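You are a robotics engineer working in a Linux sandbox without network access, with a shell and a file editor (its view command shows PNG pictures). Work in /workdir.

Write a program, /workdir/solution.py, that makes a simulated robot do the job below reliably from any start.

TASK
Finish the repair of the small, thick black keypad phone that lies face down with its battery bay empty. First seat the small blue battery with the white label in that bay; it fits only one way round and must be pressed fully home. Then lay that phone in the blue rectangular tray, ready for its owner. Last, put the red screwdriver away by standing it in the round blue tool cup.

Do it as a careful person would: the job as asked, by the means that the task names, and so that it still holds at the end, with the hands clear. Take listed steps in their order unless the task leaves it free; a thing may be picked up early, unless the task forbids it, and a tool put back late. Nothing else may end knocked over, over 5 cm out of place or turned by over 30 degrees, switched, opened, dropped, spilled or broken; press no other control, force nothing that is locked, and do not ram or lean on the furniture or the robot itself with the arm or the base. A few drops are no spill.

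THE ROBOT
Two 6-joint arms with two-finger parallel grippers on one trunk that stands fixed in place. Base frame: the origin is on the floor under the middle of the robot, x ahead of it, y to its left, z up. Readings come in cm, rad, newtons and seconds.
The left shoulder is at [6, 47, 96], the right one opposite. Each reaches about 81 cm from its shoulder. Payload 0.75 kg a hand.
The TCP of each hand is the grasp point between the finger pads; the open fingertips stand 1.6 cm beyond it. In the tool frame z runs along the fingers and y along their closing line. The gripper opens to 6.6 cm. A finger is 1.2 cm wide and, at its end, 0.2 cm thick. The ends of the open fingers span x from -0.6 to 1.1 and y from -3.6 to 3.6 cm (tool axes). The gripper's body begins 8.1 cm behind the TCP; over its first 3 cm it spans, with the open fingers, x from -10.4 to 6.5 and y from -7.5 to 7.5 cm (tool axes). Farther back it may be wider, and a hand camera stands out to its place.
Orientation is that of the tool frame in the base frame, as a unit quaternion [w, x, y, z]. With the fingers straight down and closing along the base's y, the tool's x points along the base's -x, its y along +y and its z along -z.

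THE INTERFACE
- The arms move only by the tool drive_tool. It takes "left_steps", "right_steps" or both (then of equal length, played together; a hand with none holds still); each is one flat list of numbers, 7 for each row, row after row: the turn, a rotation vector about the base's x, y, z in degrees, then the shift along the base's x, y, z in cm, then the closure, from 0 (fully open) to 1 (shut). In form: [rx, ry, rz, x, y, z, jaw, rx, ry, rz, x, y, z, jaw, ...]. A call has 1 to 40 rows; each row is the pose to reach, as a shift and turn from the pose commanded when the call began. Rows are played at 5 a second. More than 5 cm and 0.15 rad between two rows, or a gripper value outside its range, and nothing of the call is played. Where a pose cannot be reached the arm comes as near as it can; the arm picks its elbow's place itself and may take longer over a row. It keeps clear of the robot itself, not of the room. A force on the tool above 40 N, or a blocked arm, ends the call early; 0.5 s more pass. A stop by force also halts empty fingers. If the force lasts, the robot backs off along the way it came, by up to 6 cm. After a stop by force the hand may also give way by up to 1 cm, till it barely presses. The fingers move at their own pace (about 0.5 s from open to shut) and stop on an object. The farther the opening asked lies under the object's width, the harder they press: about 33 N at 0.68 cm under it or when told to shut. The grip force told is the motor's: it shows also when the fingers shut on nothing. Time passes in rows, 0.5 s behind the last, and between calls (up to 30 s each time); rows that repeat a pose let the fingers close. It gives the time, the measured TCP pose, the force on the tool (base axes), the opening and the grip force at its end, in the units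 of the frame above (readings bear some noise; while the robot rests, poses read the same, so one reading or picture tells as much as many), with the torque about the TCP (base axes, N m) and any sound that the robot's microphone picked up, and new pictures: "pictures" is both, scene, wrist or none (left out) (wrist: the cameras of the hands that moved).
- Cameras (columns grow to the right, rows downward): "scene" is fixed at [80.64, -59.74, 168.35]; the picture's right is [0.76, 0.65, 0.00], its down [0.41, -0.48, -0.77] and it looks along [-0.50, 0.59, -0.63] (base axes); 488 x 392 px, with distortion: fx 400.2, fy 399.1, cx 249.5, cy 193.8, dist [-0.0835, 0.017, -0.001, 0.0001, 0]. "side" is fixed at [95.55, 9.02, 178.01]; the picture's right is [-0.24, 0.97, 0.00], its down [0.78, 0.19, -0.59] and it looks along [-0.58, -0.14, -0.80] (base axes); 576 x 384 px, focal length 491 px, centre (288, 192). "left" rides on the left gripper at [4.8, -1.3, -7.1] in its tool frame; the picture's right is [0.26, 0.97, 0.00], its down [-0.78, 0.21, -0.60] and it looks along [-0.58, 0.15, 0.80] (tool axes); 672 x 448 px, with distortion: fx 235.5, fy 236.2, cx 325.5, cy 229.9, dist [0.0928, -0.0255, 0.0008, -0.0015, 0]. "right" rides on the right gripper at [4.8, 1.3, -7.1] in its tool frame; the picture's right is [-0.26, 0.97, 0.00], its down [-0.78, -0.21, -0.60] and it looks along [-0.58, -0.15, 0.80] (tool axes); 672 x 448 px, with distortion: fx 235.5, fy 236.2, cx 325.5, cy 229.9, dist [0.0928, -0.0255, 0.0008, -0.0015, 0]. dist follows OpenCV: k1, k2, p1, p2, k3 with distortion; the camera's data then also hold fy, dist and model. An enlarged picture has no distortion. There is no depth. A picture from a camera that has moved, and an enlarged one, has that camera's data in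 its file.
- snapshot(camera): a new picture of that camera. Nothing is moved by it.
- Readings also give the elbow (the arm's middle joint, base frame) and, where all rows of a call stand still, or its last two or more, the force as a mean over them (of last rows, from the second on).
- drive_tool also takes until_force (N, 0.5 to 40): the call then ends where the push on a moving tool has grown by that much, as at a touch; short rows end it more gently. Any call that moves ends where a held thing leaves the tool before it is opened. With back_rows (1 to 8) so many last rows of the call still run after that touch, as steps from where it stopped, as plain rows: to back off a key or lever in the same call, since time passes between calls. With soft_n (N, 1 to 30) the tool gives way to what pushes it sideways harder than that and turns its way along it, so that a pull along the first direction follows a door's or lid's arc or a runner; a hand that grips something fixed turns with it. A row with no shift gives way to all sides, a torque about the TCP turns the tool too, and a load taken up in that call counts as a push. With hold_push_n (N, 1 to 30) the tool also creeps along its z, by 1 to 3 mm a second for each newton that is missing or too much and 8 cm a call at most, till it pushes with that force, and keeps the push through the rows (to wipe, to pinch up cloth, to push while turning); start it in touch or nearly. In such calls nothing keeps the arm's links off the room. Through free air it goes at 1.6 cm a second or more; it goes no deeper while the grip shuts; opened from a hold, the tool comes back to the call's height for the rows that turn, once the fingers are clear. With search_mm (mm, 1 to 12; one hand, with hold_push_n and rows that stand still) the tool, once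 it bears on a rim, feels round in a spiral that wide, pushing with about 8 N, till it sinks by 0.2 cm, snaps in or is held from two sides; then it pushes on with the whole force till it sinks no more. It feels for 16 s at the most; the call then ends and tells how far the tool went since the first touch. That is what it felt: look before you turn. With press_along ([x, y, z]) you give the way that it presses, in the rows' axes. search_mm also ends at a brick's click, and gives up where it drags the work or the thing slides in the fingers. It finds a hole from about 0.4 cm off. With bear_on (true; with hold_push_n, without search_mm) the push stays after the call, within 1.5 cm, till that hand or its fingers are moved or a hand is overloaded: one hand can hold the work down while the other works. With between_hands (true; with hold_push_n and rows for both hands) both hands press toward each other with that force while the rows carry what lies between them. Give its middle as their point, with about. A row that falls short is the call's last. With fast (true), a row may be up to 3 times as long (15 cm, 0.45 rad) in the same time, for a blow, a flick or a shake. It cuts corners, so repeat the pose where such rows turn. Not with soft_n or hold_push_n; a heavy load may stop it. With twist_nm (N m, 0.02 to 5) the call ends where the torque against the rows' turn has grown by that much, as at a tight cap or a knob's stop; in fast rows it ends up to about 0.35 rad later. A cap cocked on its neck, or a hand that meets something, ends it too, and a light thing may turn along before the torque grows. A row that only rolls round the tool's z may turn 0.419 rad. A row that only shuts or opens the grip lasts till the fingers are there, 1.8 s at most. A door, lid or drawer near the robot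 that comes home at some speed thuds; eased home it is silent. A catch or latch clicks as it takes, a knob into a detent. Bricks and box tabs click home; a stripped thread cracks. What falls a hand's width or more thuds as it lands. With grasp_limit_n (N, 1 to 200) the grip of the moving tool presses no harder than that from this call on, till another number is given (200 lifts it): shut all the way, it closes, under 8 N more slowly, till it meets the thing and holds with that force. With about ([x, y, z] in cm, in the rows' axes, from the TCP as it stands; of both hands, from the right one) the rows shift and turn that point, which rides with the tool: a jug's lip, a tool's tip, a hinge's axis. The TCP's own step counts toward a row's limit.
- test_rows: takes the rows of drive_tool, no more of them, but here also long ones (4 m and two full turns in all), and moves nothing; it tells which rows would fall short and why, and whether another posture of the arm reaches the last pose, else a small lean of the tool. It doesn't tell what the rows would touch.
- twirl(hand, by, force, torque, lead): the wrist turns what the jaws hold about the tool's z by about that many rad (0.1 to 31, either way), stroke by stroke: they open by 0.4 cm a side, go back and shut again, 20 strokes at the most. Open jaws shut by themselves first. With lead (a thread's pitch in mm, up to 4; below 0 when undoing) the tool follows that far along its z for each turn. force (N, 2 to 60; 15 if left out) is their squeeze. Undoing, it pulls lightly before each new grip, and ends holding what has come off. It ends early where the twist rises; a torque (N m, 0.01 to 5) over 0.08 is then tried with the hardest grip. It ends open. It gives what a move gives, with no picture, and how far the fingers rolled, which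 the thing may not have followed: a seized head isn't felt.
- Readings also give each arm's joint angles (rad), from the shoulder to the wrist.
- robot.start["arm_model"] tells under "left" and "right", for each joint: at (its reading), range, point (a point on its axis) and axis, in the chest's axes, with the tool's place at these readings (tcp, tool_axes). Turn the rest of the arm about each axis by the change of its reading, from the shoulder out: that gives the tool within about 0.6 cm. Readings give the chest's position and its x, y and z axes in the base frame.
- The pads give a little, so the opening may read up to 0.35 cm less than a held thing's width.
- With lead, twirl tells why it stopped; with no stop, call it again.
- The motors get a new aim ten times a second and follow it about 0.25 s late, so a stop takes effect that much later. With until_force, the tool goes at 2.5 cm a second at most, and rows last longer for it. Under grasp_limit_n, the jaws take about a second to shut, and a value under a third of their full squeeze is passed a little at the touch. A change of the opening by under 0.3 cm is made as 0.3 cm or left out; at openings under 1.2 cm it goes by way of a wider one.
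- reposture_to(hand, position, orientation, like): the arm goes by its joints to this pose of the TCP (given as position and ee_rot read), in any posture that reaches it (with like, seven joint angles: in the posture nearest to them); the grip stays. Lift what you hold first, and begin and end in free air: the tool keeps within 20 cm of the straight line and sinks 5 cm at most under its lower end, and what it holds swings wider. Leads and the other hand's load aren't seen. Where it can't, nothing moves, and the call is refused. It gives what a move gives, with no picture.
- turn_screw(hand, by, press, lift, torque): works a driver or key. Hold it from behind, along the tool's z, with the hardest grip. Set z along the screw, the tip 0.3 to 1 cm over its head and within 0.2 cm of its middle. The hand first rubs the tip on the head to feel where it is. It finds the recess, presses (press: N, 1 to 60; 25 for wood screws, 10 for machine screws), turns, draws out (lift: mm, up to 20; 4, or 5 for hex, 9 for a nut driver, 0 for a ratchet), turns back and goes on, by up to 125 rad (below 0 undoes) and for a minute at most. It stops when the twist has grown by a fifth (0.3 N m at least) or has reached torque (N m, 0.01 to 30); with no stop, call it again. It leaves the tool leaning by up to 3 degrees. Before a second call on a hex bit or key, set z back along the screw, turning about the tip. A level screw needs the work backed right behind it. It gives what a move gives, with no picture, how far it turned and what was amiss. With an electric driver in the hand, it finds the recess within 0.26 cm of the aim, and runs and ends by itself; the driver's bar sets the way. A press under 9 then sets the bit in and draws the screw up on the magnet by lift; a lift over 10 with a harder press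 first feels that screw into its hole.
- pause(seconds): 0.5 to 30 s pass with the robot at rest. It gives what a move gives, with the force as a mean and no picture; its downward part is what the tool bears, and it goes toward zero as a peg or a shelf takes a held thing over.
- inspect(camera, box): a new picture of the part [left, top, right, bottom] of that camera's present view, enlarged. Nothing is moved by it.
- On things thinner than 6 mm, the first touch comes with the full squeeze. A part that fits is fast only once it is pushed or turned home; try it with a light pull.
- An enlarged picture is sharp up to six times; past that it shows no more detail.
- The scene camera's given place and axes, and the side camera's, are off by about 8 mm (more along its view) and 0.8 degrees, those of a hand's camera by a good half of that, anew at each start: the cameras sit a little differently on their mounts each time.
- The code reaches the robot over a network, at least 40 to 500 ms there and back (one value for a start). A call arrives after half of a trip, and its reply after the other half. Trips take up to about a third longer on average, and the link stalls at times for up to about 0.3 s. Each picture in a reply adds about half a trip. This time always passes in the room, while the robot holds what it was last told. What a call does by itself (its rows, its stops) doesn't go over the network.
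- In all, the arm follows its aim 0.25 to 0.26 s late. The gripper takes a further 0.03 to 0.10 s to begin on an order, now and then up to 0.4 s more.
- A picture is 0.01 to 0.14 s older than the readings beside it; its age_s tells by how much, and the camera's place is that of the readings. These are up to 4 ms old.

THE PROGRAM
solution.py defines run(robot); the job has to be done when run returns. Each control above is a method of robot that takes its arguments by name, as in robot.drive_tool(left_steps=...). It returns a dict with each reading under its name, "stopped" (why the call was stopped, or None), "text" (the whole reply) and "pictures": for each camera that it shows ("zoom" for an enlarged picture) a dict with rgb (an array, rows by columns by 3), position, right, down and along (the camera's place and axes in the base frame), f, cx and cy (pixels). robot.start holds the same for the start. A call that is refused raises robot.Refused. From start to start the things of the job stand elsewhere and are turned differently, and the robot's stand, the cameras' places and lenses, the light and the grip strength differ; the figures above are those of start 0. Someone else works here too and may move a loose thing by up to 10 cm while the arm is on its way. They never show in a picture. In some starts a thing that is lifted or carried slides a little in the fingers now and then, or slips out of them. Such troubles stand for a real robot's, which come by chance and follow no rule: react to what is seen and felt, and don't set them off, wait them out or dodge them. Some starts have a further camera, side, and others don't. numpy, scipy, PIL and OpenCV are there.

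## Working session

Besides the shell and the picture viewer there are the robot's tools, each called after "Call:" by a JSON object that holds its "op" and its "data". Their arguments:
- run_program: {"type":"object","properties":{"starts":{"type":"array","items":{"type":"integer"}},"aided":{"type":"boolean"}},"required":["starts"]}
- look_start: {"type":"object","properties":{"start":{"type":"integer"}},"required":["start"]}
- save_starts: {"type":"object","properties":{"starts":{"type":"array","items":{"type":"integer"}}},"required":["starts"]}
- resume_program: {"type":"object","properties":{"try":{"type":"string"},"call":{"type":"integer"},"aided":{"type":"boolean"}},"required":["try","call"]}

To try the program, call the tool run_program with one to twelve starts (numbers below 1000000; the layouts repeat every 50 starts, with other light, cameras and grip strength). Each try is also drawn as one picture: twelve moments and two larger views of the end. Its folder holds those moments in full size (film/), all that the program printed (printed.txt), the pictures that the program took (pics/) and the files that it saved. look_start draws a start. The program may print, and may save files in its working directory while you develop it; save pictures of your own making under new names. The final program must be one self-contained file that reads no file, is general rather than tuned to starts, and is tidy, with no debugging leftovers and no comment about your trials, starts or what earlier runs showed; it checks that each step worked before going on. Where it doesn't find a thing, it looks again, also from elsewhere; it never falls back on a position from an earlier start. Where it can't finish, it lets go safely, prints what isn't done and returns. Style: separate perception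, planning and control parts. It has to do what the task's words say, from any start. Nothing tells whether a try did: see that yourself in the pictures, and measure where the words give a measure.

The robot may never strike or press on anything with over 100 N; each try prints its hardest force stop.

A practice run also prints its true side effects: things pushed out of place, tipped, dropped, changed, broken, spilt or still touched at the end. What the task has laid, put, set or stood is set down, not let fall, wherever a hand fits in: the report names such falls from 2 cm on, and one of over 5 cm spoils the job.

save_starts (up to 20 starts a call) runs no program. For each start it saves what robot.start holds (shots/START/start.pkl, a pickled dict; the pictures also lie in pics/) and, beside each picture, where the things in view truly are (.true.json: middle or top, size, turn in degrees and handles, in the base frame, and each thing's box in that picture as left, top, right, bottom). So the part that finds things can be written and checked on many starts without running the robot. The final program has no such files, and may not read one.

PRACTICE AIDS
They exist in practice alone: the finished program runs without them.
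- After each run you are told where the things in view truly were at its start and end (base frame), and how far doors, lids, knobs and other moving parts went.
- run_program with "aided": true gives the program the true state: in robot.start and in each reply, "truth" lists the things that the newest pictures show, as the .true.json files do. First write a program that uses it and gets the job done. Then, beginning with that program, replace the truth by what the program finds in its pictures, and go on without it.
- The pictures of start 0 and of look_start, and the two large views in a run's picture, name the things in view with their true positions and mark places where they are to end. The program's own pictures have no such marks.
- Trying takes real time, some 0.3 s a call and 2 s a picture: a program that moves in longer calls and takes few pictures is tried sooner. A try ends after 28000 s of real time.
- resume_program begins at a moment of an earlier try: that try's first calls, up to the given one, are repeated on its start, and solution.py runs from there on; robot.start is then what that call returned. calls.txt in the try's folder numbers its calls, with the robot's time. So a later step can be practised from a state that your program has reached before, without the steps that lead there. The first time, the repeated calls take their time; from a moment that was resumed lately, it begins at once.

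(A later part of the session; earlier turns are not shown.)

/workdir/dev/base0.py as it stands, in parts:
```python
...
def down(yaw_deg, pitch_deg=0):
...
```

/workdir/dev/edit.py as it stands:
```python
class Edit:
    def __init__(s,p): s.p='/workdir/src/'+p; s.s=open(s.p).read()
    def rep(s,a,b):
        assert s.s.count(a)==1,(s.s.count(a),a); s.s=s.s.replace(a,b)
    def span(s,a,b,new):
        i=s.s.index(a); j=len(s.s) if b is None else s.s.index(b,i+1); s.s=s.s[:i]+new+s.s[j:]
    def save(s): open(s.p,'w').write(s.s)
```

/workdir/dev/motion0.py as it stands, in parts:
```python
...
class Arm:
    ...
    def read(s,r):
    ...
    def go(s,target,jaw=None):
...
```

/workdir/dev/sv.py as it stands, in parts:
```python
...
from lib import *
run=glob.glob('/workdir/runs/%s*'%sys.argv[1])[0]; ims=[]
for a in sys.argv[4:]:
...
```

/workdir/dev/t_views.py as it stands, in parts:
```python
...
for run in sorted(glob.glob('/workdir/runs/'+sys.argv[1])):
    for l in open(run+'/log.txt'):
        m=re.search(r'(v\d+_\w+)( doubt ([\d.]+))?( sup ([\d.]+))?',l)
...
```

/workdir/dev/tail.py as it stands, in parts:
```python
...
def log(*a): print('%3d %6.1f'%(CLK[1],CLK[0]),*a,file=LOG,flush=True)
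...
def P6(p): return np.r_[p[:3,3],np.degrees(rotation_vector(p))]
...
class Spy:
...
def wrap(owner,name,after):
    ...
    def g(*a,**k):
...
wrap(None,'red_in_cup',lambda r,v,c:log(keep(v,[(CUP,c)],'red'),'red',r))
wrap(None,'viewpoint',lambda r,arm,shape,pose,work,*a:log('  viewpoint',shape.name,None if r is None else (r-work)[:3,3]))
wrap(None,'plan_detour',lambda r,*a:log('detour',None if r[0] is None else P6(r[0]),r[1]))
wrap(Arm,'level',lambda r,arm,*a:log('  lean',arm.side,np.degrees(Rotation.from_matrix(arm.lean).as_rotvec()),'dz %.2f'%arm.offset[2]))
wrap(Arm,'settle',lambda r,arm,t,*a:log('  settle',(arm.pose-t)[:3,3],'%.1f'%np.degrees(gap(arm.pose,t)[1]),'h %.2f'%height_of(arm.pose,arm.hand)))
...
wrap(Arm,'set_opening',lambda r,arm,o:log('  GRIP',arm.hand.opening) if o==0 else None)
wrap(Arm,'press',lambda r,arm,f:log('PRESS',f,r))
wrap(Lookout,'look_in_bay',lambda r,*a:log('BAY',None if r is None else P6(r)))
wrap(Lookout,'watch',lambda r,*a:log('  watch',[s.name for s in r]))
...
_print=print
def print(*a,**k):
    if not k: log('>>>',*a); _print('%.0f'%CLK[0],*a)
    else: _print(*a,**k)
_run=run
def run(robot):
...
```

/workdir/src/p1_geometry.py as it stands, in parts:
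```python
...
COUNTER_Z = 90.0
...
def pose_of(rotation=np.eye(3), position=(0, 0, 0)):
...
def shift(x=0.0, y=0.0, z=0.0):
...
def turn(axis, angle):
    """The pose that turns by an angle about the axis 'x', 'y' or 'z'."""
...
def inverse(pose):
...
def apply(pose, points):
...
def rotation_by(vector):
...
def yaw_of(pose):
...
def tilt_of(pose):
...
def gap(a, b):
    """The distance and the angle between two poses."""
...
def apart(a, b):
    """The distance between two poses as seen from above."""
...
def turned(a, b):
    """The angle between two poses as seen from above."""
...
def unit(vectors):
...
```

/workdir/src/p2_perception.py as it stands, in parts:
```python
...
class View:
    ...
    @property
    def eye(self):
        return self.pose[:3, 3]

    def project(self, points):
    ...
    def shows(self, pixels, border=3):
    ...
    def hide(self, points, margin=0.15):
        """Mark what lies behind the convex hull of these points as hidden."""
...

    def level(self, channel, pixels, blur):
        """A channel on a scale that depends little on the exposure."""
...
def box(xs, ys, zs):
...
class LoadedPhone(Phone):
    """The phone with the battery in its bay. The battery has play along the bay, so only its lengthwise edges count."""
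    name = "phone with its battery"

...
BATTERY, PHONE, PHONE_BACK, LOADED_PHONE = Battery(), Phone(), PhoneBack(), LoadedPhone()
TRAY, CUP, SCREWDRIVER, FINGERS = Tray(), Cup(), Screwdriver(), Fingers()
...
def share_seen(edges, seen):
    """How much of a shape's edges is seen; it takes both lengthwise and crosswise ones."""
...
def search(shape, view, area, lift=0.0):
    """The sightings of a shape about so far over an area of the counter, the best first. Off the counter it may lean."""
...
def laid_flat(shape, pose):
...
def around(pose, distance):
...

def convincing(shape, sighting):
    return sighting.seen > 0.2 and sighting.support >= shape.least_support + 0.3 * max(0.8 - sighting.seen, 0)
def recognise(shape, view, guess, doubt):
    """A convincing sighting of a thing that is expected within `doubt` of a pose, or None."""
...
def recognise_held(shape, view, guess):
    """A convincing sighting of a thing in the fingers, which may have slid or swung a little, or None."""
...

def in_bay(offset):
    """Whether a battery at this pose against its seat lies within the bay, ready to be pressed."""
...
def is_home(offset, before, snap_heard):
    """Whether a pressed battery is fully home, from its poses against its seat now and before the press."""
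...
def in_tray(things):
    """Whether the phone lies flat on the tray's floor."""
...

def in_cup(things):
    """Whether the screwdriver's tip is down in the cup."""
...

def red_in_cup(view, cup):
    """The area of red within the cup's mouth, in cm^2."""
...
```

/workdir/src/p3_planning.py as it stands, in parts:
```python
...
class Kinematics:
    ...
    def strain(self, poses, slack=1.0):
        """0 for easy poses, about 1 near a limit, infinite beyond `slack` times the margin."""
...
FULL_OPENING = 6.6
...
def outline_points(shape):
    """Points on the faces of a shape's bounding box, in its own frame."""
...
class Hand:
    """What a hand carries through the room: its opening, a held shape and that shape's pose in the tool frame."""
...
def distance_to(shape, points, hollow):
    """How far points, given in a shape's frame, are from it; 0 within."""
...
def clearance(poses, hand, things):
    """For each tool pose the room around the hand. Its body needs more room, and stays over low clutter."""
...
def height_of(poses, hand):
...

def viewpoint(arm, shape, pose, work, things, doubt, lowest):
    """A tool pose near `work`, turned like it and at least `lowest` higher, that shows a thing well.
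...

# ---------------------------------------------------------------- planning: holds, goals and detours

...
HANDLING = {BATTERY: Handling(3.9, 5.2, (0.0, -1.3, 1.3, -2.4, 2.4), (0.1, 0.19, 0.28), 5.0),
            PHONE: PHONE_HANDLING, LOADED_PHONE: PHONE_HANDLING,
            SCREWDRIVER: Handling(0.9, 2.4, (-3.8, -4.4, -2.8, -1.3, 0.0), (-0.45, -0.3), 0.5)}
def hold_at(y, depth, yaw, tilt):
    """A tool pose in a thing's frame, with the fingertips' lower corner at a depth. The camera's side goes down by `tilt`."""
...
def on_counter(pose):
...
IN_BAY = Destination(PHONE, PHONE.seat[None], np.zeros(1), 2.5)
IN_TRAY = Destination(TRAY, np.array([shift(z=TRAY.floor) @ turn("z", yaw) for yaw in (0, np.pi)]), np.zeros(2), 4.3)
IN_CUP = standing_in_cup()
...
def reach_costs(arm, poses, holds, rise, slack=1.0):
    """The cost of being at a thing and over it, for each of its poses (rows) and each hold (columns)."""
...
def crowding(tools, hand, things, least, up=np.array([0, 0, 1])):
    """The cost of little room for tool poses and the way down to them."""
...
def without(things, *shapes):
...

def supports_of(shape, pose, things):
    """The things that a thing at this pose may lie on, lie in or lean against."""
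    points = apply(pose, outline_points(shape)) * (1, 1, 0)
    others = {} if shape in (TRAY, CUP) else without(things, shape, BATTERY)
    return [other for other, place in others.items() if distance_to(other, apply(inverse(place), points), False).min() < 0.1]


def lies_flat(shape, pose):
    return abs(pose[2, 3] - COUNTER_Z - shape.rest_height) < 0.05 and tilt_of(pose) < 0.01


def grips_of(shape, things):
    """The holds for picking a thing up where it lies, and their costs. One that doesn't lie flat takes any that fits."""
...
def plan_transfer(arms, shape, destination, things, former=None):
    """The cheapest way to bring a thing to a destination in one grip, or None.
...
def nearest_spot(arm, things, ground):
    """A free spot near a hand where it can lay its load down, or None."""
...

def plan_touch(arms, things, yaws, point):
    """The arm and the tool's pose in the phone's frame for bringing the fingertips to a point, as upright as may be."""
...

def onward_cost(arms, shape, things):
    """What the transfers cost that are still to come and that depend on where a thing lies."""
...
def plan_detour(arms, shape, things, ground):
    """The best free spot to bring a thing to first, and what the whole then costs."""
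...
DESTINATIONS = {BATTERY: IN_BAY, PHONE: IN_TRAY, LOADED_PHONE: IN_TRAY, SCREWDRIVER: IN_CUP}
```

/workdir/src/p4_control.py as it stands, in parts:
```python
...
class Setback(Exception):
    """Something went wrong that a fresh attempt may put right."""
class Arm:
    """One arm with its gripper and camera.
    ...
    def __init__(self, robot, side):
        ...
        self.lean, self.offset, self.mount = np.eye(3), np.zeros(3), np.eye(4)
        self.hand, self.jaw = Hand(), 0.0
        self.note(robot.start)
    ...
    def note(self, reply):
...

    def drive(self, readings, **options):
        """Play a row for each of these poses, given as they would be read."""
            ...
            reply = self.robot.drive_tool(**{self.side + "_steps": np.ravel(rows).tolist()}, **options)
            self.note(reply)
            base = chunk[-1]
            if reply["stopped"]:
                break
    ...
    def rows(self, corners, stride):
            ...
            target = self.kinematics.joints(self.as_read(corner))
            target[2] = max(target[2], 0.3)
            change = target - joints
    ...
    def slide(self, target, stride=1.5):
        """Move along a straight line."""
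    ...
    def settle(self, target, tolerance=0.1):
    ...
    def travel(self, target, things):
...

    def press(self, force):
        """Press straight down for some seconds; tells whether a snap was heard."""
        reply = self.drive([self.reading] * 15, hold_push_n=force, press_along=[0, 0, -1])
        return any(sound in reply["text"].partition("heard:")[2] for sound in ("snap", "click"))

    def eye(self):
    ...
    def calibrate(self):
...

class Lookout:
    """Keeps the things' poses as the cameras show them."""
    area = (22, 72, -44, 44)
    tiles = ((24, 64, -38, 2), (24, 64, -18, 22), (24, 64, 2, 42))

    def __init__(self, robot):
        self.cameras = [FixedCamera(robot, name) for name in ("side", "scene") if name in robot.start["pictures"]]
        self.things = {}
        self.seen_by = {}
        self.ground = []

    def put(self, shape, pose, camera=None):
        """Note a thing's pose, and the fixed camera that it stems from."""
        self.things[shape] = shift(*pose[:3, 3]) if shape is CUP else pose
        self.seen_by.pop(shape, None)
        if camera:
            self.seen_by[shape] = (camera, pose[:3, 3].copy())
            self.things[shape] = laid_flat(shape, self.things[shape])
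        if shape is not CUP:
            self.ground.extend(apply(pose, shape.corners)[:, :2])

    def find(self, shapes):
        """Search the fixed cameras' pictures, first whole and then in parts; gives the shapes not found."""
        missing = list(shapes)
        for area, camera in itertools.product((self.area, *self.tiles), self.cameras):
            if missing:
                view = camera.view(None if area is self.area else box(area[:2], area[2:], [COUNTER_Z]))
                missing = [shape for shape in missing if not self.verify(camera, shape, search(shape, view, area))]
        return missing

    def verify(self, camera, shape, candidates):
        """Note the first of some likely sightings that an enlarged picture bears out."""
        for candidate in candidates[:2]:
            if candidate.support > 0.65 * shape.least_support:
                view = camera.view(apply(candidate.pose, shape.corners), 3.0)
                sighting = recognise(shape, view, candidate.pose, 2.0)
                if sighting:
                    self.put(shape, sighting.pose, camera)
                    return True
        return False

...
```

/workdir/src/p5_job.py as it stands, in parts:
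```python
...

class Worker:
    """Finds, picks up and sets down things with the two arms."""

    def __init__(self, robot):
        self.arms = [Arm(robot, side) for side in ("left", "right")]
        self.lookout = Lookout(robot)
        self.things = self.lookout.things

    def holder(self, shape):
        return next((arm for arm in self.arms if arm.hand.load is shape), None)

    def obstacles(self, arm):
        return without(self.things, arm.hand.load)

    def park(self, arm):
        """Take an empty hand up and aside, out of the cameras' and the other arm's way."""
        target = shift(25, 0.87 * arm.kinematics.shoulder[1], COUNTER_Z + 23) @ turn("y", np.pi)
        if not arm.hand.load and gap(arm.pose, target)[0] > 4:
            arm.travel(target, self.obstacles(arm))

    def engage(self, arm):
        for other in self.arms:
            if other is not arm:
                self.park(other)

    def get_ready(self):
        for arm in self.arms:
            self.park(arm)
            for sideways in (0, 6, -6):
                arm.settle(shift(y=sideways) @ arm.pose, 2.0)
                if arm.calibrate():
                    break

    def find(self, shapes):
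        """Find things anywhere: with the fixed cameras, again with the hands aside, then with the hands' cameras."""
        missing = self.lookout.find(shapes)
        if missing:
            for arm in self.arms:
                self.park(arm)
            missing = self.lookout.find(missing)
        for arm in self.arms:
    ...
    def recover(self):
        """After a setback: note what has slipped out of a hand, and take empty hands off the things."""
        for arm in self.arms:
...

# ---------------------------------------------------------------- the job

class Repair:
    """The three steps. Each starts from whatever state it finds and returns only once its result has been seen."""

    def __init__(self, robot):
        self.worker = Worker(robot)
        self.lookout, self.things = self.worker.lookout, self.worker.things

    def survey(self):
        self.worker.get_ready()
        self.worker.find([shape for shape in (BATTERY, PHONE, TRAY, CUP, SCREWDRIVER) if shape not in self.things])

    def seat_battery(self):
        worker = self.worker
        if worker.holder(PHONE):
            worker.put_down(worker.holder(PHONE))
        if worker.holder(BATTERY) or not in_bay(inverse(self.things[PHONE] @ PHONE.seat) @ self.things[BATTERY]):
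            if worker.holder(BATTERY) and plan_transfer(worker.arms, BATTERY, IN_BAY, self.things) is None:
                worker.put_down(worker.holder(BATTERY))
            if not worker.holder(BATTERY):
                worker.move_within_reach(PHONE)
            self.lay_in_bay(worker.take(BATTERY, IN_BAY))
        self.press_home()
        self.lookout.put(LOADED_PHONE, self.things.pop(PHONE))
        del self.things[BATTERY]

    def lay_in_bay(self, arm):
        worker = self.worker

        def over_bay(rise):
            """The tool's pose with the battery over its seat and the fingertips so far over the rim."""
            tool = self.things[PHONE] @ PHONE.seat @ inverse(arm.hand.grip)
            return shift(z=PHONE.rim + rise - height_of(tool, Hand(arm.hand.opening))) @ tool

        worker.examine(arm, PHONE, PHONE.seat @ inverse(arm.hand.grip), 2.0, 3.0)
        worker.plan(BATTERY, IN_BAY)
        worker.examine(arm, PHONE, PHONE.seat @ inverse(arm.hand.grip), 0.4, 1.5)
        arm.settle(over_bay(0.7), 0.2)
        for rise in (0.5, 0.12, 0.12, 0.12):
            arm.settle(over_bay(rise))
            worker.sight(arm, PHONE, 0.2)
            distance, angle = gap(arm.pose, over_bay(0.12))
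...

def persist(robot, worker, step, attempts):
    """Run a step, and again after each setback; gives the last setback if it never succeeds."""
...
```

```bash
cd /workdir/dev; python - <<'E'
from edit import Edit
e=Edit('p3_planning.py')
e.span('def viewpoint','# ---------------------------------------------------------------- planning: holds','''def viewpoint(arm, shown, work, things, doubt, lowest):
    """A tool pose near `work`, turned like it and at least `lowest` higher, that shows some shapes at their poses well.

    The greater the doubt about their place, the more a full view counts against the way to go.
    """
    eye, span = arm.eye(), 1.0 + 0.5 * min(doubt, 2.0) + max(np.ptp(shape.corners[:, 2]) for shape in shown) / 8
    offsets = box(np.arange(-8, 9) * span, np.arange(-8, 9) * span, lowest + np.array([0, 0.8, 2, 3.5, 5.5, 8]) * span)
    poses = np.tile(work, (len(offsets), 1, 1))
    poses[:, :3, 3] += offsets

    def shares(shape, pose, error):
        edges = shape.edges(apply(inverse(pose) @ shift(z=lowest) @ work, eye.eye))
        points = apply(pose, edges[:, :3] + error) - offsets[:, None]
        return share_seen(edges, eye.shows(eye.project(apply(inverse(work), points)), 8))

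    share = np.mean([np.min([shares(shape, pose, error) for shape, pose in shown.items()], 0)
                     for error in ((doubt, 0, 0), (-doubt, 0, 0), (0, doubt, 0), (0, -doubt, 0))], 0)
    way = np.linalg.norm(offsets * (1, 1, 0.6), axis=1)
    costs = way + 0.3 * arm.strain(poses, 1.4) - (10 + 20 * doubt) * np.sqrt(np.minimum(share, 0.9))
    for index in np.argsort(costs)[:400]:
        high_enough = np.hypot(*offsets[index, :2]) < 4 or height_of(poses[index], arm.hand) > 2.2
        if np.isfinite(costs[index]) and high_enough and clearance(poses[index], arm.hand, things) > 0.3 + 0.6 * doubt:
            return poses[index]
    return None


''')
e.span('def supports_of','def lies_flat','''def supports_of(shape, pose, things):
    """The things that a thing at this pose lies on, lies in or leans against."""
    points = apply(pose, outline_points(shape) * (0.7 if tilt_of(pose) < 0.13 else 1.1)) * (1, 1, 0)
    others = {} if shape in (TRAY, CUP) else without(things, shape, BATTERY, SCREWDRIVER)
    return [other for other, place in others.items() if distance_to(other, apply(inverse(place), points), False).min() == 0]


def riders_of(shape, things):
    return [other for other, pose in things.items() if shape in supports_of(other, pose, things)]


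''')
e.span('def plan_touch','def onward_cost','''def plan_touch(arms, pose, yaws, things):
    """An arm and a tool pose, as upright as may be, with the fingertips at a level pose's origin; or None."""
    choices = list(itertools.product(yaws, np.radians(np.arange(-24, 31, 6))))
    holds = np.array([hold_at(0, 0, yaw, tilt) for yaw, tilt in choices])
    tools, plans = pose @ holds, []
    for arm in arms:
        costs = [5 * tilt ** 2 + 0.5 * abs(np.cos(yaw)) + 0.03 * gap(tool, arm.pose)[0] + 0.3 * gap(tool, arm.pose)[1]
                 for (yaw, tilt), tool in zip(choices, tools)]
        costs = costs + reach_costs(arm, pose[None], holds, 3.0, 1.3)[0] + crowding(tools, Hand(), things, 0.3)
        plans.append((costs.min(), arm, tools[np.argmin(costs)]))
    cost, arm, tool = min(plans, key=lambda plan: plan[0])
    return (arm, tool) if np.isfinite(cost) else None


''')
e.save()

e=Edit('p4_control.py')
e.rep("self.hand, self.jaw = Hand(), 0.0","self.hand, self.jaw, self.snap_heard = Hand(), 0.0, False")
e.rep('''            self.note(reply)
            base = chunk[-1]''','''            self.note(reply)
            self.snap_heard |= any(sound in reply["text"].partition("heard:")[2] for sound in ("snap", "click"))
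            base = chunk[-1]''')
e.rep("max(target[2], 0.3)","max(target[2], 0.5)")
e.span('    def press(','    def eye(','''    def press(self, force):
        """Press straight down for some seconds."""
        self.drive([self.reading] * 15, hold_push_n=force, press_along=[0, 0, -1])

''')
e.span('    def level(','    def drive(','''    def levelled(self, seen, yaw=None):
        """The turn about the tool that makes a pose level, and gives it this yaw if given; and the pose so turned."""
        rotation = rotation_by(unit(np.cross(seen[:3, 2], (0, 0, 1))) * tilt_of(seen))
        if yaw is not None:
            rotation = rotation_by((0, 0, yaw - yaw_of(rotation @ seen[:3, :3]))) @ rotation
        tool = self.pose[:3, 3]
        return rotation, pose_of(rotation @ seen[:3, :3], tool + rotation @ (seen[:3, 3] - tool))

''')
e.span('class Lookout',None,'''class Lookout:
    """Keeps the poses of the things that no hand holds, as the cameras show them."""
    area = (22, 72, -44, 48)
    tiles = ((24, 64, -38, 2), (24, 64, -16, 24), (24, 64, 6, 46))

    def __init__(self, robot):
        self.cameras = [FixedCamera(robot, name) for name in ("side", "scene") if name in robot.start["pictures"]]
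        self.things = {}
        self.seen_by = {}

    def put(self, shape, pose, camera=None):
        """Note a thing's pose, and the fixed camera that it stems from. What lies on the thing goes along."""
        self.seen_by.pop(shape, None)
        if camera:
            self.seen_by[shape] = (camera, pose[:3, 3].copy())
            pose = laid_flat(shape, pose) if self.rests(shape, pose, 2.5) else pose
        if shape is CUP:
            pose = shift(*pose[:3, 3])
        if shape in self.things:
            if shape is TRAY and abs(turned(pose, self.things[TRAY])) > np.pi / 2:
                pose = pose @ turn("z", np.pi)
            for rider in riders_of(shape, self.things):
                self.things[rider] = pose @ inverse(self.things[shape]) @ self.things[rider]
        self.things[shape] = pose

    def take(self, shape):
        """Strike a thing off; gives its pose."""
        self.seen_by.pop(shape, None)
        return self.things.pop(shape)

    def rests(self, shape, pose, tolerance):
        """Whether a thing seen at this pose lies on the bare counter."""
        level = abs(pose[2, 3] - COUNTER_Z - shape.rest_height) < tolerance and tilt_of(pose) < 0.13
        return shape in (TRAY, CUP) or level and not supports_of(shape, pose, self.things)

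    def look_of(self, shape):
        return PHONE_BACK if shape is PHONE and riders_of(PHONE, self.things) else shape

    def find(self, shapes):
        """Search the fixed cameras' pictures: where the things last were, whole, and in parts. Gives those not found."""
        missing = list(shapes)
        last = [around(self.things[shape], 14) for shape in shapes if shape in self.things]
        for area, camera in itertools.product((*last, self.area, *self.tiles), self.cameras):
            if missing:
                view = camera.view(None if area is self.area else box(area[:2], area[2:], [COUNTER_Z]))
                missing = [shape for shape in missing if not self.find_in(camera, view, shape, area)]
        return missing

    def find_in(self, camera, view, shape, area):
        pose = self.spot(shape, view, area, camera.view)
        if pose is not None:
            self.put(shape, pose, camera)
        return pose is not None

    def spot(self, shape, view, area, enlarged):
        """Search a view for a thing; gives the first likely pose that an enlarged picture bears out, or None."""
        may_lean = shape in self.things and shape not in (TRAY, CUP)
        for lift in (0.0, 1.4, 3.0) if may_lean else (0.0,):
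            for candidate in search(self.look_of(shape), view, area, lift)[:2]:
                if candidate.support > 0.65 * shape.least_support:
                    sighting = recognise(self.look_of(shape), enlarged(apply(candidate.pose, shape.corners), 2.5), candidate.pose, 2.0)
                    if sighting:
                        return sighting.pose
        return None

    def watch(self, shapes):
        """Check with a fixed camera whether tall things still stand where they did; gives those that have moved."""
        moved, unseen = [], list(shapes)
        for camera in self.cameras:
            view = camera.view() if unseen else None
            for shape in list(unseen):
                area = around(self.things[shape], 13)
                sightings = [sighting for sighting in search(shape, view, area) if convincing(shape, sighting)]
                if sightings:
                    unseen.remove(shape)
                    if apart(sightings[0].pose, self.things[shape]) > 3.0 and self.find_in(camera, view, shape, area):
                        moved.append(shape)
        return moved

    def look(self, arm, shape, doubt):
        """Sight a thing with a hand's camera where it is expected; tells whether it was seen."""
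        guess = self.things[shape]
        view = self.covered(arm.view(apply(guess, shape.corners), doubt + 0.4), arm, shape)
        sighting = recognise(self.look_of(shape), view, guess, doubt)
        if sighting:
            self.accept(arm, shape, sighting.pose)
        return sighting is not None

    def look_around(self, arm, shape, area):
        """Search all of a hand camera's picture for a thing; tells whether it was seen."""
        def view(*part):
            return self.covered(arm.view(*part), arm, None)

        pose = self.spot(shape, view(), area, view)
        if pose is not None:
            self.accept(arm, shape, pose)
        return pose is not None

    def covered(self, view, arm, shape):
        """The view with what the hand's load covers marked as hidden, and what lies on the thing."""
        if arm.hand.load:
            view.hide(apply(arm.pose @ arm.hand.grip, arm.hand.load.corners))
        for rider in riders_of(shape, self.things):
            view.hide(apply(self.things[rider], rider.corners))
        return view

    def measure_grip(self, arm):
        """Measure how the load lies in the hand; tells whether it was seen."""
        load, expected = arm.hand.load, arm.pose @ arm.hand.grip
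        sighting = recognise_held(load, arm.view(apply(expected, load.corners), 1.0), expected)
        if sighting:
            arm.hand.grip = inverse(arm.pose) @ sighting.pose
        return sighting is not None

    def accept(self, arm, shape, seen):
        """Note a hand camera's sighting, and learn from it the errors of the arm and of the fixed camera."""
        known = self.things.get(shape)
        camera, position = self.seen_by.get(shape, (None, None))
        unmoved = known is not None and not has_moved(shape, seen, known)
        rotation, level = arm.levelled(seen, yaw_of(known) if unmoved and shape is not CUP else None)
        if tilt_of(seen) < 0.13 and self.rests(shape, level, 0.7):
            seen = laid_flat(shape, level)
            arm.lean = rotation @ arm.lean
            arm.offset[2] += seen[2, 3] - level[2, 3]
        self.put(shape, seen)
        if camera and unmoved:
            error = position - seen[:3, 3]
            camera.error += error
            for other, (source, position) in list(self.seen_by.items()):
                if source is camera:
                    self.put(other, pose_of(self.things[other][:3, :3], position - error), camera)
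''')
e.save()

e=Edit('p2_perception.py')
e.rep('''def convincing(''','''def has_moved(shape, pose, before):
    return apart(pose, before) > 3.5 or shape is not CUP and abs(turned(pose, before)) > 0.17


def convincing(''')
e.rep('''def in_bay(''','''def against_seat(things):
    """The battery's pose in the frame of its seat."""
    return inverse(things[PHONE] @ PHONE.seat) @ things[BATTERY]


def in_bay(''')
e.save()

e=Edit('p5_job.py')
e.span('class Worker','# ---------------------------------------------------------------- the job','''class Worker:
    """Finds, picks up and sets down things with the two arms."""

    def __init__(self, robot):
        self.arms = [Arm(robot, side) for side in ("left", "right")]
        self.lookout = Lookout(robot)
        self.things = self.lookout.things
        self.ground = None
        self.dropped = {}

    def holder(self, shape):
        return next((arm for arm in self.arms if arm.hand.load is shape), None)

    def park(self, arm):
        """Take an empty hand up and aside, out of the cameras' and the other arm's way."""
        target = shift(25, 0.87 * arm.kinematics.shoulder[1], COUNTER_Z + 23) @ turn("y", np.pi)
        if not arm.hand.load and gap(arm.pose, target)[0] > 4:
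            arm.travel(target, self.things)

    def engage(self, arm):
        """Make an empty hand ready for work."""
        for other in self.arms:
            if other is not arm:
                self.park(other)
        arm.set_opening(FULL_OPENING)

    def survey(self, shapes):
        """Calibrate the hands' cameras, find the things, and note the free ground that they mark out."""
        for arm in self.arms:
            self.park(arm)
            for sideways in (0, 6, -6):
                arm.settle(shift(y=sideways) @ arm.pose, 2.0)
                if arm.calibrate():
                    break
        self.find([shape for shape in shapes if shape not in self.things])
        self.ground = np.vstack([apply(pose, shape.corners)[:, :2] for shape, pose in without(self.things, CUP).items()])

    def find(self, shapes):
        """Find things anywhere: with the fixed cameras, again with the hands aside, then with the hands' cameras."""
        missing = self.lookout.find(shapes)
        if missing:
            for arm in self.arms:
                if arm.hand.load:
                    self.put_down(arm)
                self.park(arm)
            missing = self.lookout.find(missing)
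        for arm, (x, y) in itertools.product(self.arms, ((32, 0.6), (32, 0.2), (42, 0.3), (44, 0.65))):
            if missing:
                self.engage(arm)
                arm.travel(shift(x, y * arm.kinematics.shoulder[1], COUNTER_Z + 20) @ turn("y", np.pi - 0.2), self.things)
                missing = [shape for shape in missing if not self.lookout.look_around(arm, shape, self.lookout.area)]
        if missing:
            raise Setback("cannot find the " + " and the ".join(shape.name for shape in missing))

    def find_dropped(self):
        """Find what has slipped out of a hand, and take a close look at it if it doesn't lie flat."""
        for shape, arm in list(self.dropped.items()):
            if not self.lookout.look_around(arm, shape, around(self.things[shape], 13)):
                self.find([shape])
            del self.dropped[shape]
            if not lies_flat(shape, self.things[shape]):
                self.visit(shape)

    def visit(self, shape):
        """Look at a thing from above with whichever hand gets there best; gives that arm."""
        pose = self.things[shape]
        top = shift(*pose[:2, 3], apply(pose, shape.corners)[:, 2].max() + 1.0) @ turn("z", yaw_of(pose))
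        arm, tool = self.reach(top, np.radians(np.arange(0, 360, 30)), without(self.things, shape))
        self.examine(arm, shape, inverse(pose) @ tool, 1.0, 1.5)
        return arm

    def reach(self, pose, yaws, things):
        """An arm, made ready, and its tool pose for bringing the fingertips to a pose."""
        plan = plan_touch(self.arms, pose, yaws, things)
        if plan is None:
            raise Setback("no hand gets there")
        self.engage(plan[0])
        return plan

    def examine(self, arm, shape, work, doubt, lowest):
        """Look at a thing from near a tool pose given in its frame; if need be from farther off, then everywhere."""
        for farther in (0, 1, 2):
            shown = {self.lookout.look_of(thing): self.things[thing] for thing in self.stack(shape)}
            pose = viewpoint(arm, shown, self.things[shape] @ work, self.things, doubt + farther, lowest + 2 * farther)
            if pose is not None:
                arm.travel(pose, self.things)
                unseen = self.sight(arm, shape, min(2 * doubt + farther, 2.0))
                if not unseen:
                    return
                if self.lookout.find_again(unseen):
                    raise Setback(f"the {unseen.name} has moved")
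        self.find(self.stack(shape))
        raise Setback(f"the {shape.name} cannot be seen from near")

    def stack(self, shape):
        return [*supports_of(shape, self.things[shape], self.things), shape]

    def sight(self, arm, shape, doubt):
        """Sight a thing and what it lies on from where the hand is; gives the first that isn't seen, or None."""
        for thing in self.stack(shape):
            before = self.things[thing]
            if not (self.lookout.look(arm, thing, doubt) or self.lookout.look_around(arm, thing, around(before, 13))):
                return thing
            if has_moved(thing, self.things[thing], before):
                raise Setback(f"the {thing.name} has moved")
        return None

    def follow(self, arm, shape):
        """Sight a thing anew during close work."""
        if self.sight(arm, shape, 0.3):
            raise Setback(f"the {shape.name} is lost from sight")

    def check_grip(self, arm):
        """Measure how the load lies in the hand. One that isn't recognised there is put down."""
        if not self.lookout.measure_grip(arm):
            self.rise(arm, 1.0)
            if not self.lookout.measure_grip(arm):
                load = arm.hand.load
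                self.put_down(arm)
                self.dropped[load] = arm
                raise Setback(f"the {load.name} has shifted in the fingers")

    def rise(self, arm, height):
        arm.slide(shift(z=height) @ arm.pose)

    def watch_tall_things(self):
        moved = self.lookout.watch([CUP, TRAY])
        if moved:
            raise Setback(f"the {moved[0].name} has moved")

    def plan(self, shape, destination, arms=None, former=None):
        plan = plan_transfer(arms or self.arms, shape, destination, self.things, former)
        if plan is None:
            raise Setback(f"no grip brings the {shape.name} there")
        return plan

    def pick_up(self, shape, destination):
        """Grip a thing in a way that also reaches the destination, and lift it."""
        handling, plan = HANDLING[shape], self.plan(shape, destination)
        arm, over = plan.arm, np.ptp(shape.corners[:, 2]) + 0.4
        self.engage(arm)
        self.examine(arm, shape, plan.hold, 2.0, over + 2.5)
        self.watch_tall_things()
        hold = self.plan(shape, destination, [arm], plan).hold
        arm.set_opening(max(handling.opening, 4.5))
        self.examine(arm, shape, hold, 0.4, over)
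        arm.set_opening(handling.opening)
        arm.settle(self.things[shape] @ shift(z=over) @ hold, 0.25)
        arm.settle(self.things[shape] @ hold)
        if shape is not SCREWDRIVER:
            self.follow(arm, shape)
            arm.settle(self.things[shape] @ hold, 0.13)
        arm.set_opening(0.0)
        if abs(arm.hand.opening - handling.width + 0.1) > 0.45:
            raise Setback(f"the grip missed the {shape.name}")
        arm.hand.load, arm.hand.grip = shape, inverse(arm.pose) @ self.lookout.take(shape)
        self.rise(arm, 2.0)
        self.check_grip(arm)

    def let_go(self, arm, spare):
        """Open the fingers by so much, and note where the load is."""
        load, pose = arm.hand.load, arm.pose @ arm.hand.grip
        arm.hand.load = None
        arm.set_opening(HANDLING[load].width + spare)
        self.lookout.put(load, pose)

    def put_on_counter(self, arm, spot):
        shape = arm.hand.load
        arm.travel(shift(z=2.0) @ spot @ inverse(arm.hand.grip), self.things)
        self.lookout.measure_grip(arm)
        arm.settle(shift(z=0.6) @ spot @ inverse(arm.hand.grip), 0.3)
        arm.settle(shift(z=0.05) @ spot @ inverse(arm.hand.grip), 0.2)
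        self.let_go(arm, 1.4)
        self.lookout.put(shape, laid_flat(shape, self.things[shape]))
        self.rise(arm, 3.0)

    def put_down(self, arm):
        """Lay a hand's load on the nearest free spot."""
        spot = nearest_spot(arm, self.things, self.ground)
        if spot is None:
            raise Setback(f"no free spot for the {arm.hand.load.name}")
        self.put_on_counter(arm, spot)

    def move_within_reach(self, shape):
        """Bring a thing to a better spot first, if what is to be done with it is hard or impossible where it lies."""
        direct = onward_cost(self.arms, shape, self.things)
        if direct > 4.5:
            spot, cost = plan_detour(self.arms, shape, self.things, self.ground)
            if cost + 1.0 < direct:
                self.pick_up(shape, on_counter(spot))
                self.put_on_counter(self.holder(shape), spot)

    def drop_useless_grip(self, shape):
        arm = self.holder(shape)
        if arm and plan_transfer([arm], shape, DESTINATIONS[shape], self.things) is None:
            self.put_down(arm)

    def take(self, shape):
        """The arm that holds a thing so that it reaches its destination; the thing is picked up or gripped anew if need be."""
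        self.drop_useless_grip(shape)
        if not self.holder(shape):
            self.move_within_reach(shape)
            self.pick_up(shape, DESTINATIONS[shape])
        return self.holder(shape)

    def recover(self):
        """After a setback: note what has slipped out of a hand, and take the hands off the things."""
        for arm in self.arms:
            load = arm.hand.load
            if load and arm.hand.opening < 0.5 * HANDLING[load].width:
                self.lookout.put(load, laid_flat(load, arm.pose @ arm.hand.grip))
                arm.hand.load, self.dropped[load] = None, arm
            if not arm.hand.load and arm.jaw == 1.0 and arm.hand.opening > 0.5:
                arm.set_opening(min(arm.hand.opening + 1.0, FULL_OPENING))
            for _ in range(4):
                if height_of(arm.pose, arm.hand) < 2.0 or clearance(arm.pose, Hand(FULL_OPENING), self.things) < 0.3:
                    self.rise(arm, 2.5)
            if arm in self.dropped.values():
                arm.set_opening(FULL_OPENING)


''')
e.span('class Repair','def persist','''class Repair:
    """The three steps. Each starts from whatever state it finds and returns only once its result has been seen."""

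    def __init__(self, robot):
        self.worker = Worker(robot)
        self.lookout, self.things = self.worker.lookout, self.worker.things

    def survey(self):
        self.worker.survey((BATTERY, PHONE, TRAY, CUP, SCREWDRIVER))

    def seat_battery(self):
        worker = self.worker
        if worker.holder(PHONE):
            worker.put_down(worker.holder(PHONE))
        worker.find_dropped()
        worker.drop_useless_grip(BATTERY)
        if worker.holder(BATTERY):
            self.lay_in_bay(worker.holder(BATTERY))
        elif BATTERY not in riders_of(PHONE, self.things):
            worker.move_within_reach(PHONE)
            self.lay_in_bay(worker.take(BATTERY))
        elif not in_bay(against_seat(self.things)):
            if len(grips_of(BATTERY, self.things)[0]):
                self.lay_in_bay(worker.take(BATTERY))
            else:
                self.slide_into_bay()
        self.press_home()
        self.lookout.take(BATTERY)
        self.lookout.put(LOADED_PHONE, self.lookout.take(PHONE))

    def lay_in_bay(self, arm):
        worker = self.worker

        def over_bay(rise):
            """The tool's pose with the battery over its seat and the fingertips so far over the rim."""
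            tool = self.things[PHONE] @ PHONE.seat @ inverse(arm.hand.grip)
            return shift(z=PHONE.rim + rise - height_of(tool, Hand(arm.hand.opening))) @ tool

        worker.examine(arm, PHONE, PHONE.seat @ inverse(arm.hand.grip), 1.0, 2.2)
        worker.plan(BATTERY, IN_BAY)
        worker.check_grip(arm)
        worker.examine(arm, PHONE, PHONE.seat @ inverse(arm.hand.grip), 0.3, 1.5)
        arm.settle(over_bay(0.7), 0.2)
        for rise in (0.5, 0.12, 0.12, 0.12):
            arm.settle(over_bay(rise))
            worker.check_grip(arm)
            worker.follow(arm, PHONE)
            distance, angle = gap(arm.pose, over_bay(0.12))
            if distance + 3 * angle < 0.13:
                break
        if apart(arm.pose, over_bay(0.12)) > 0.2:
            raise Setback("the battery cannot be brought over the bay")
        worker.let_go(arm, 1.2)
        self.lookout.put(BATTERY, self.things[PHONE] @ PHONE.seat)
        worker.rise(arm, 2.0)

    def slide_into_bay(self):
        """Cage a battery that hangs on the bay's side between the fingertips, and slide it to the middle."""
        worker = self.worker
        x, y = against_seat(self.things)[:2, 3]
        middle = self.things[PHONE] @ PHONE.seat @ shift(0, y, PHONE.rim + 0.12 - PHONE.seat[2, 3])
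        arm, tool = worker.reach(middle, (np.pi / 2, -np.pi / 2), without(self.things, PHONE, BATTERY))
        hold = inverse(self.things[PHONE]) @ tool
        worker.examine(arm, BATTERY, inverse(self.things[BATTERY]) @ tool, 0.5, 1.5)
        for rise in (1.2, 0):
            arm.settle(self.things[PHONE] @ shift(x, 0, rise) @ hold, 0.15)
        arm.set_opening(HANDLING[BATTERY].width + 0.2)
        arm.settle(self.things[PHONE] @ hold)
        arm.set_opening(HANDLING[BATTERY].opening)
        self.lookout.put(BATTERY, self.things[PHONE] @ PHONE.seat @ shift(y=y))
        worker.rise(arm, 2.0)

    def press_home(self):
        """Press the battery's middle with the fingertips, harder each time, until it is seen to be home."""
        worker = self.worker
        top = self.things[PHONE] @ PHONE.seat @ shift(z=BATTERY.top + 0.1)
        arm, tool = worker.reach(top, np.radians(np.arange(0, 360, 30)), without(self.things, PHONE, BATTERY))
        hold = inverse(self.things[PHONE]) @ tool

        def measure():
            arm.set_opening(FULL_OPENING)
            worker.examine(arm, BATTERY, inverse(self.things[BATTERY]) @ self.things[PHONE] @ hold, 0.6, 2.0)
            if not in_bay(against_seat(self.things)):
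                raise Setback("the battery lies askew")
            return against_seat(self.things)

        before = measure()
        for force in (8, 16, 24, 30):
            arm.set_opening(1.0)
            arm.settle(shift(z=0.4) @ self.things[PHONE] @ hold, 0.2)
            arm.press(force)
            worker.rise(arm, 2.0)
            if is_home(measure(), before, any(arm.snap_heard for arm in worker.arms)):
                return
        raise Setback("the battery does not go home")

    def lay_phone(self):
        worker = self.worker
        worker.find_dropped()
        if worker.holder(LOADED_PHONE) or not in_tray(self.things):
            self.lower_into_tray(worker.take(LOADED_PHONE))
        worker.visit(LOADED_PHONE)
        if not in_tray(self.things):
            raise Setback("the phone does not lie in the tray")

    def lower_into_tray(self, arm):
        worker = self.worker
        for doubt, lowest in ((0.8, IN_TRAY.rise + 0.3), (0.3, IN_TRAY.rise)):
            goal = worker.plan(LOADED_PHONE, IN_TRAY).goal
            worker.examine(arm, TRAY, goal @ inverse(arm.hand.grip), doubt, lowest)
            worker.check_grip(arm)
        tool = self.things[TRAY] @ goal @ inverse(arm.hand.grip)
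        arm.settle(shift(z=IN_TRAY.rise - 0.3) @ tool, 0.2)
        arm.settle(shift(z=2.0) @ tool, 0.3)
        arm.settle(shift(z=0.1) @ tool, 0.2)
        worker.let_go(arm, 0.5)
        worker.rise(arm, IN_TRAY.rise + 0.5)

    def stand_screwdriver(self):
        worker = self.worker
        beside_cup = SCREWDRIVER in worker.dropped and apart(self.things[SCREWDRIVER], self.things[CUP]) < 9
        if beside_cup and self.seen_in_cup(worker.dropped[SCREWDRIVER]):
            return
        worker.find_dropped()
        arm = worker.take(SCREWDRIVER)
        self.lower_into_cup(arm)
        if not self.seen_in_cup(arm):
            raise Setback("the screwdriver is not in the cup")

    def lower_into_cup(self, arm):
        worker = self.worker
        goal = worker.plan(SCREWDRIVER, IN_CUP).goal
        worker.examine(arm, CUP, goal @ inverse(arm.hand.grip), 1.0, 2.0)
        worker.check_grip(arm)
        goal = self.things[CUP] @ worker.plan(SCREWDRIVER, IN_CUP).goal
        arm.travel(shift(z=IN_CUP.rise) @ goal @ inverse(arm.hand.grip), self.things)
        worker.watch_tall_things()
        self.lookout.measure_grip(arm)
        for rise, tolerance in ((IN_CUP.rise, 0.5), (2.0, 0.5), (0.0, 0.3)):
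            arm.settle(shift(z=rise) @ goal @ inverse(arm.hand.grip), tolerance)
        worker.let_go(arm, 3.0)
        worker.dropped[SCREWDRIVER] = arm
        arm.slide(shift(z=1.5) @ arm.pose @ shift(z=-6))

    def seen_in_cup(self, arm):
        arm.set_opening(FULL_OPENING)
        self.worker.examine(arm, CUP, inverse(self.things[CUP]) @ arm.pose, 1.0, 1.0)
        return red_in_cup(arm.view(apply(self.things[CUP], CUP.corners), 1.0), self.things[CUP]) > 0.8

    def clear_hands(self):
        for arm in self.worker.arms:
            if arm.hand.load:
                self.worker.put_down(arm)
            self.worker.park(arm)


''')
e.save()

e=Edit('p4_control.py')
e.rep('''    def find_in(self''','''    def find_again(self, shape):
        """Search for a thing with the fixed cameras; tells whether it turns up elsewhere."""
        before = self.things[shape]
        return not self.find([shape]) and has_moved(shape, self.things[shape], before)

    def find_in(self''')
e.save()
e=Edit('p2_perception.py')
e.span('def in_cup','def red_in_cup','')
e.save()
E
python - <<'E'
s=open('/workdir/dev/tail.py').read()
import re
s=s.replace("wrap(None,'viewpoint',lambda r,arm,shape,pose,work,*a:log('  viewpoint',shape.name,None","wrap(None,'viewpoint',lambda r,arm,shown,work,*a:log('  viewpoint',[s.name[:7] for s in shown],None")
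s=s.replace("wrap(Arm,'level',lambda r,arm,*a:","wrap(Lookout,'accept',lambda r,l,arm,*a:")
s=s.replace("wrap(Arm,'press',lambda r,arm,f:log('PRESS',f,r))","wrap(Arm,'press',lambda r,arm,f:log('PRESS',f,arm.snap_heard))\nwrap(Arm,'slide',lambda r,arm,t,*a:log('    slide',(arm.pose-t)[:3,3],'%.1f'%np.degrees(gap(arm.pose,t)[1])))")
s=s.replace("wrap(Lookout,'look_in_bay',lambda r,*a:log('BAY',None if r is None else P6(r)))","wrap(None,'in_bay',lambda r,o:log('BAY',r,P6(o)))\nwrap(None,'in_tray',lambda r,t:log('TRAY',r,P6(inverse(t[TRAY])@t[LOADED_PHONE])))")
s=s.replace("    if not k: log('>>>',*a); _print('%.0f'%CLK[0],*a)","    if not k:\n        log('>>>',*a)\n        if a[0]!='setback:': _print(*a)")
open('/workdir/dev/tail.py','w').write(s)
E
cat > rep.py <<'E'
# rep.py RUNPREFIX : setbacks and key figures per run
import glob,sys,re,itertools
for run in sorted(glob.glob('/workdir/runs/%s*'%sys.argv[1]),key=lambda r:(r.split('/')[-1][:3],int(r.split('start')[1].split('_')[0]))):
    try: L=open(run+'/log.txt').read().split('\n')
    except OSError: continue
    ev=[(l.split()[1],l.split('>>> ')[1].replace('setback: ','').replace('the ','').replace(' with its battery','+')[:44]) for l in L if '>>>' in l]
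    out=['%s %s%s'%(g[0][0].split('.')[0],k if not k.startswith('Done') else 'DONE',' x%d'%len(g) if len(g)>1 else '') for k,g in ((k,list(g)) for k,g in itertools.groupby(ev,key=lambda e:e[1]))]
    print(run.split('/')[-1],'fails',sum('FAIL' in l for l in L),'|','; '.join(out),'| CRASH' if any('Traceback' in l for l in L) else '')
E
cat > lg.sh <<'E'
#!/bin/sh
# lg.sh RUN from to [all]
if [ -n "$4" ]; then P='zzzz'; else P='settle\|lean\|viewpoint\|slide\|watch \[\]'; fi
grep -v "$P" /workdir/runs/$1/log.txt | awk -v a=$2 -v b=$3 '$2>=a && $2<=b' | sed 's/(the readings are.*//; s/; the commanded.*//; s/  */ /g; s/ with its battery/+/g' | cut -c1-170
E
chmod +x lg.sh; ./build.sh dev/tail.py; python t_views.py '01[45]*' . 48 | tail -22; (python t_plan.py 0 25 > /tmp/a.txt & python t_plan.py 25 50 > /tmp/b.txt; wait); cat /tmp/a.txt /tmp/b.txt | cut -c1-200
```

```text
_start13 v045_Loaded_FAIL far old None new None None gerr 3.4 
5_start6 v032_Loaded_FAIL  old None new None None gerr 2.8 
5_start6 v033_Loaded_FAIL  old None new None None gerr 3.5 
5_start6 v041_Loaded_FAIL  old None new None None gerr 2.5 
5_start6 v047_Loaded_FAIL  old None new None None gerr 2.3 
('Battery', 'far') 9 ok 9 sup pct [0.91 0.91 1.  ] t 0.02
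('Phone', 'far') 28 ok 20 sup pct [0.79 0.96 0.98] t 0.13
('Tray', 'far') 12 ok 10 sup pct [0.82 0.86 0.92] t 0.08
('Cup', 'far') 11 ok 11 sup pct [0.87 0.87 0.97] t 0.05
('Screwdriver', 'far') 14 ok 12 sup pct [0.71 0.75 0.78] t 0.26
('Battery', 'near') 46 ok 46 sup pct [0.91 0.97 1.  ] t 0.03
('Battery', 'held') 35 ok 35 sup pct [0.89 0.92 1.  ] t 0.04
('Phone', 'near') 58 ok 57 sup pct [0.77 0.92 0.97] t 0.10
('LoadedPhone', 'near') 112 ok 101 sup pct [0.76 0.87 0.97] t 0.13
('PhoneBack', 'near') 16 ok 16 sup pct [0.88 0.91 0.97] t 0.03
('LoadedPhone', 'held') 12 ok 12 sup pct [0.9  0.92 0.97] t 0.03
('Tray', 'near') 26 ok 20 sup pct [0.74 0.76 0.9 ] t 0.09
('Screwdriver', 'near') 2 ok 2 sup pct [0.77 0.77 0.8 ] t 0.21
('Screwdriver', 'held') 2 ok 2 sup pct [0.73 0.75 0.83] t 0.24
('Cup', 'near') 2 ok 2 sup pct [0.84 0.84 0.86] t 0.11
('LoadedPhone', 'far') 9 ok 5 sup pct [0.9 0.9 0.9] t 0.23
('Phone', 'held') 8 ok 8 sup pct [0.83 0.87 0.95] t 0.10
0: direct 2.7 detour 2.7 bat[r 0.4 y0.0 t6] pho[l 2.3 y-0.2 t-12] | direct 1.8 detour 2.2 scr[l 1.8 y-3.8 t-18] tool 65 6s
1: direct 5.1 detour 5.2 bat[r 0.5 y0.0 t0] pho[r 4.6 y-0.2 t30] | direct 4.0 detour 2.7 scr[r 4.0 y-3.8 t6] tool 82 6s
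2: direct 8.3 detour 2.8 [r 0.3 y-0.2 t0 to (29,-1,-15)] bat[r 0.3 y0.0 t0] pho[l 1.8 y-0.2 t6] | direct 5.1 detour 2.5 [l 0.8 y-3.8 t18 to (37,5,-60)] scr[l 1.6 y-3.8 t-18] tool 65 7s
3: direct 2.6 detour 2.8 bat[r 0.5 y0.0 t6] pho[l 2.1 y-0.2 t12] | direct 1.6 detour 1.8 scr[l 1.6 y-3.8 t-18] tool 65 6s
4: direct 8.3 detour 2.7 [r 0.3 y-0.2 t0 to (27,-2,-15)] bat[r 0.3 y0.0 t0] pho[l 1.9 y-0.2 t-6] | direct 8.1 detour inf scr[l 8.1 y-3.8 t12] tool 88 2s
5: direct 4.2 detour 2.6 [r 0.3 y-0.2 t0 to (31,-2,0)] bat[r 0.3 y0.0 t0] pho[l 1.9 y-0.2 t12] | direct 1.9 detour 2.3 scr[l 1.9 y-3.8 t-12] tool 71 6s
6: direct 9.1 detour 5.2 [l 1.3 y-0.2 t30 to (32,-5,0)] bat[r 0.6 y0.0 t12] pho[l 2.7 y-0.2 t18] | direct 4.1 detour 3.3 scr[l 4.1 y-3.8 t6] tool 82 6s
7: direct 4.3 detour 2.7 [r 0.3 y-0.2 t0 to (31,-2,-120)] bat[r 0.4 y0.0 t0] pho[l 1.9 y-0.2 t12] | direct 3.0 detour 5.6 scr[l 3.0 y-4.4 t-30] tool 53 4s
8: direct 2.7 detour 2.7 bat[r 0.4 y0.0 t0] pho[l 2.3 y-0.2 t-12] | direct 1.7 detour 2.2 scr[l 1.7 y-3.8 t-18] tool 65 5s
9: direct 6.0 detour 3.0 [r 0.4 y-0.2 t12 to (35,0,-15)] bat[r 0.4 y0.0 t6] pho[l 1.9 y-0.2 t-12] | direct 6.4 detour 6.5 scr[l 6.4 y-4.4 t12] tool 88 5s
10: direct 7.6 detour 3.2 [r 0.5 y-0.2 t0 to (29,-2,-15)] bat[r 0.4 y0.0 t0] pho[l 1.9 y-0.2 t-6] | direct 1.8 detour 2.5 scr[l 1.8 y-3.8 t24] tool 59 7s
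11: direct 3.4 detour 3.0 bat[r 0.4 y0.0 t0] pho[l 3.0 y-0.2 t-18] | direct 4.9 detour 2.3 [l 0.7 y-3.8 t18 to (38,6,-60)] scr[l 1.6 y-3.8 t-18] tool 65 6s
12: direct 8.3 detour 7.0 [r 0.5 y-0.2 t-6 to (38,-11,-165)] bat[r 0.4 y0.0 t0] pho[l 5.5 y-1.5 t30] | direct inf detour 3.9 [r 2.1 y-3.8 t36 to (42,1,180)] scr[l 1.6 y-3.8 t18] tool 65 6s
13: direct inf detour 6.3 [r 0.8 y-0.2 t-18 to (40,-6,-165)] bat[r 1.1 y0.0 t0] pho[l 4.2 y-0.2 t30] | direct 3.2 detour 3.2 scr[l 3.2 y-4.4 t0] tool 83 6s
14: direct 8.7 detour 3.1 [r 0.5 y-0.2 t-6 to (30,-2,60)] bat[r 0.4 y0.0 t0] pho[l 1.9 y-0.2 t12] | direct 1.8 detour 2.5 scr[l 1.8 y-3.8 t18] tool 65 7s
15: direct 2.3 detour 2.6 bat[r 0.4 y0.0 t0] pho[l 2.0 y-0.2 t12] | direct inf detour 2.7 [l 0.8 y-3.8 t-24 to (40,8,135)] scr[l 1.7 y-3.8 t-18] tool 65 6s
16: direct 5.8 detour 2.6 [r 0.3 y-0.2 t0 to (28,-4,-15)] bat[r 0.3 y0.0 t0] pho[l 1.9 y-0.2 t-12] | direct 2.4 detour 2.8 scr[l 2.4 y-3.8 t18] tool 65 7s
17: direct inf detour 3.8 [l 1.1 y-0.2 t30 to (31,-2,30)] bat[r 0.4 y0.0 t0] pho[l 1.9 y-0.2 t12] | direct 3.3 detour 2.2 scr[l 3.3 y-3.8 t6] tool 82 6s
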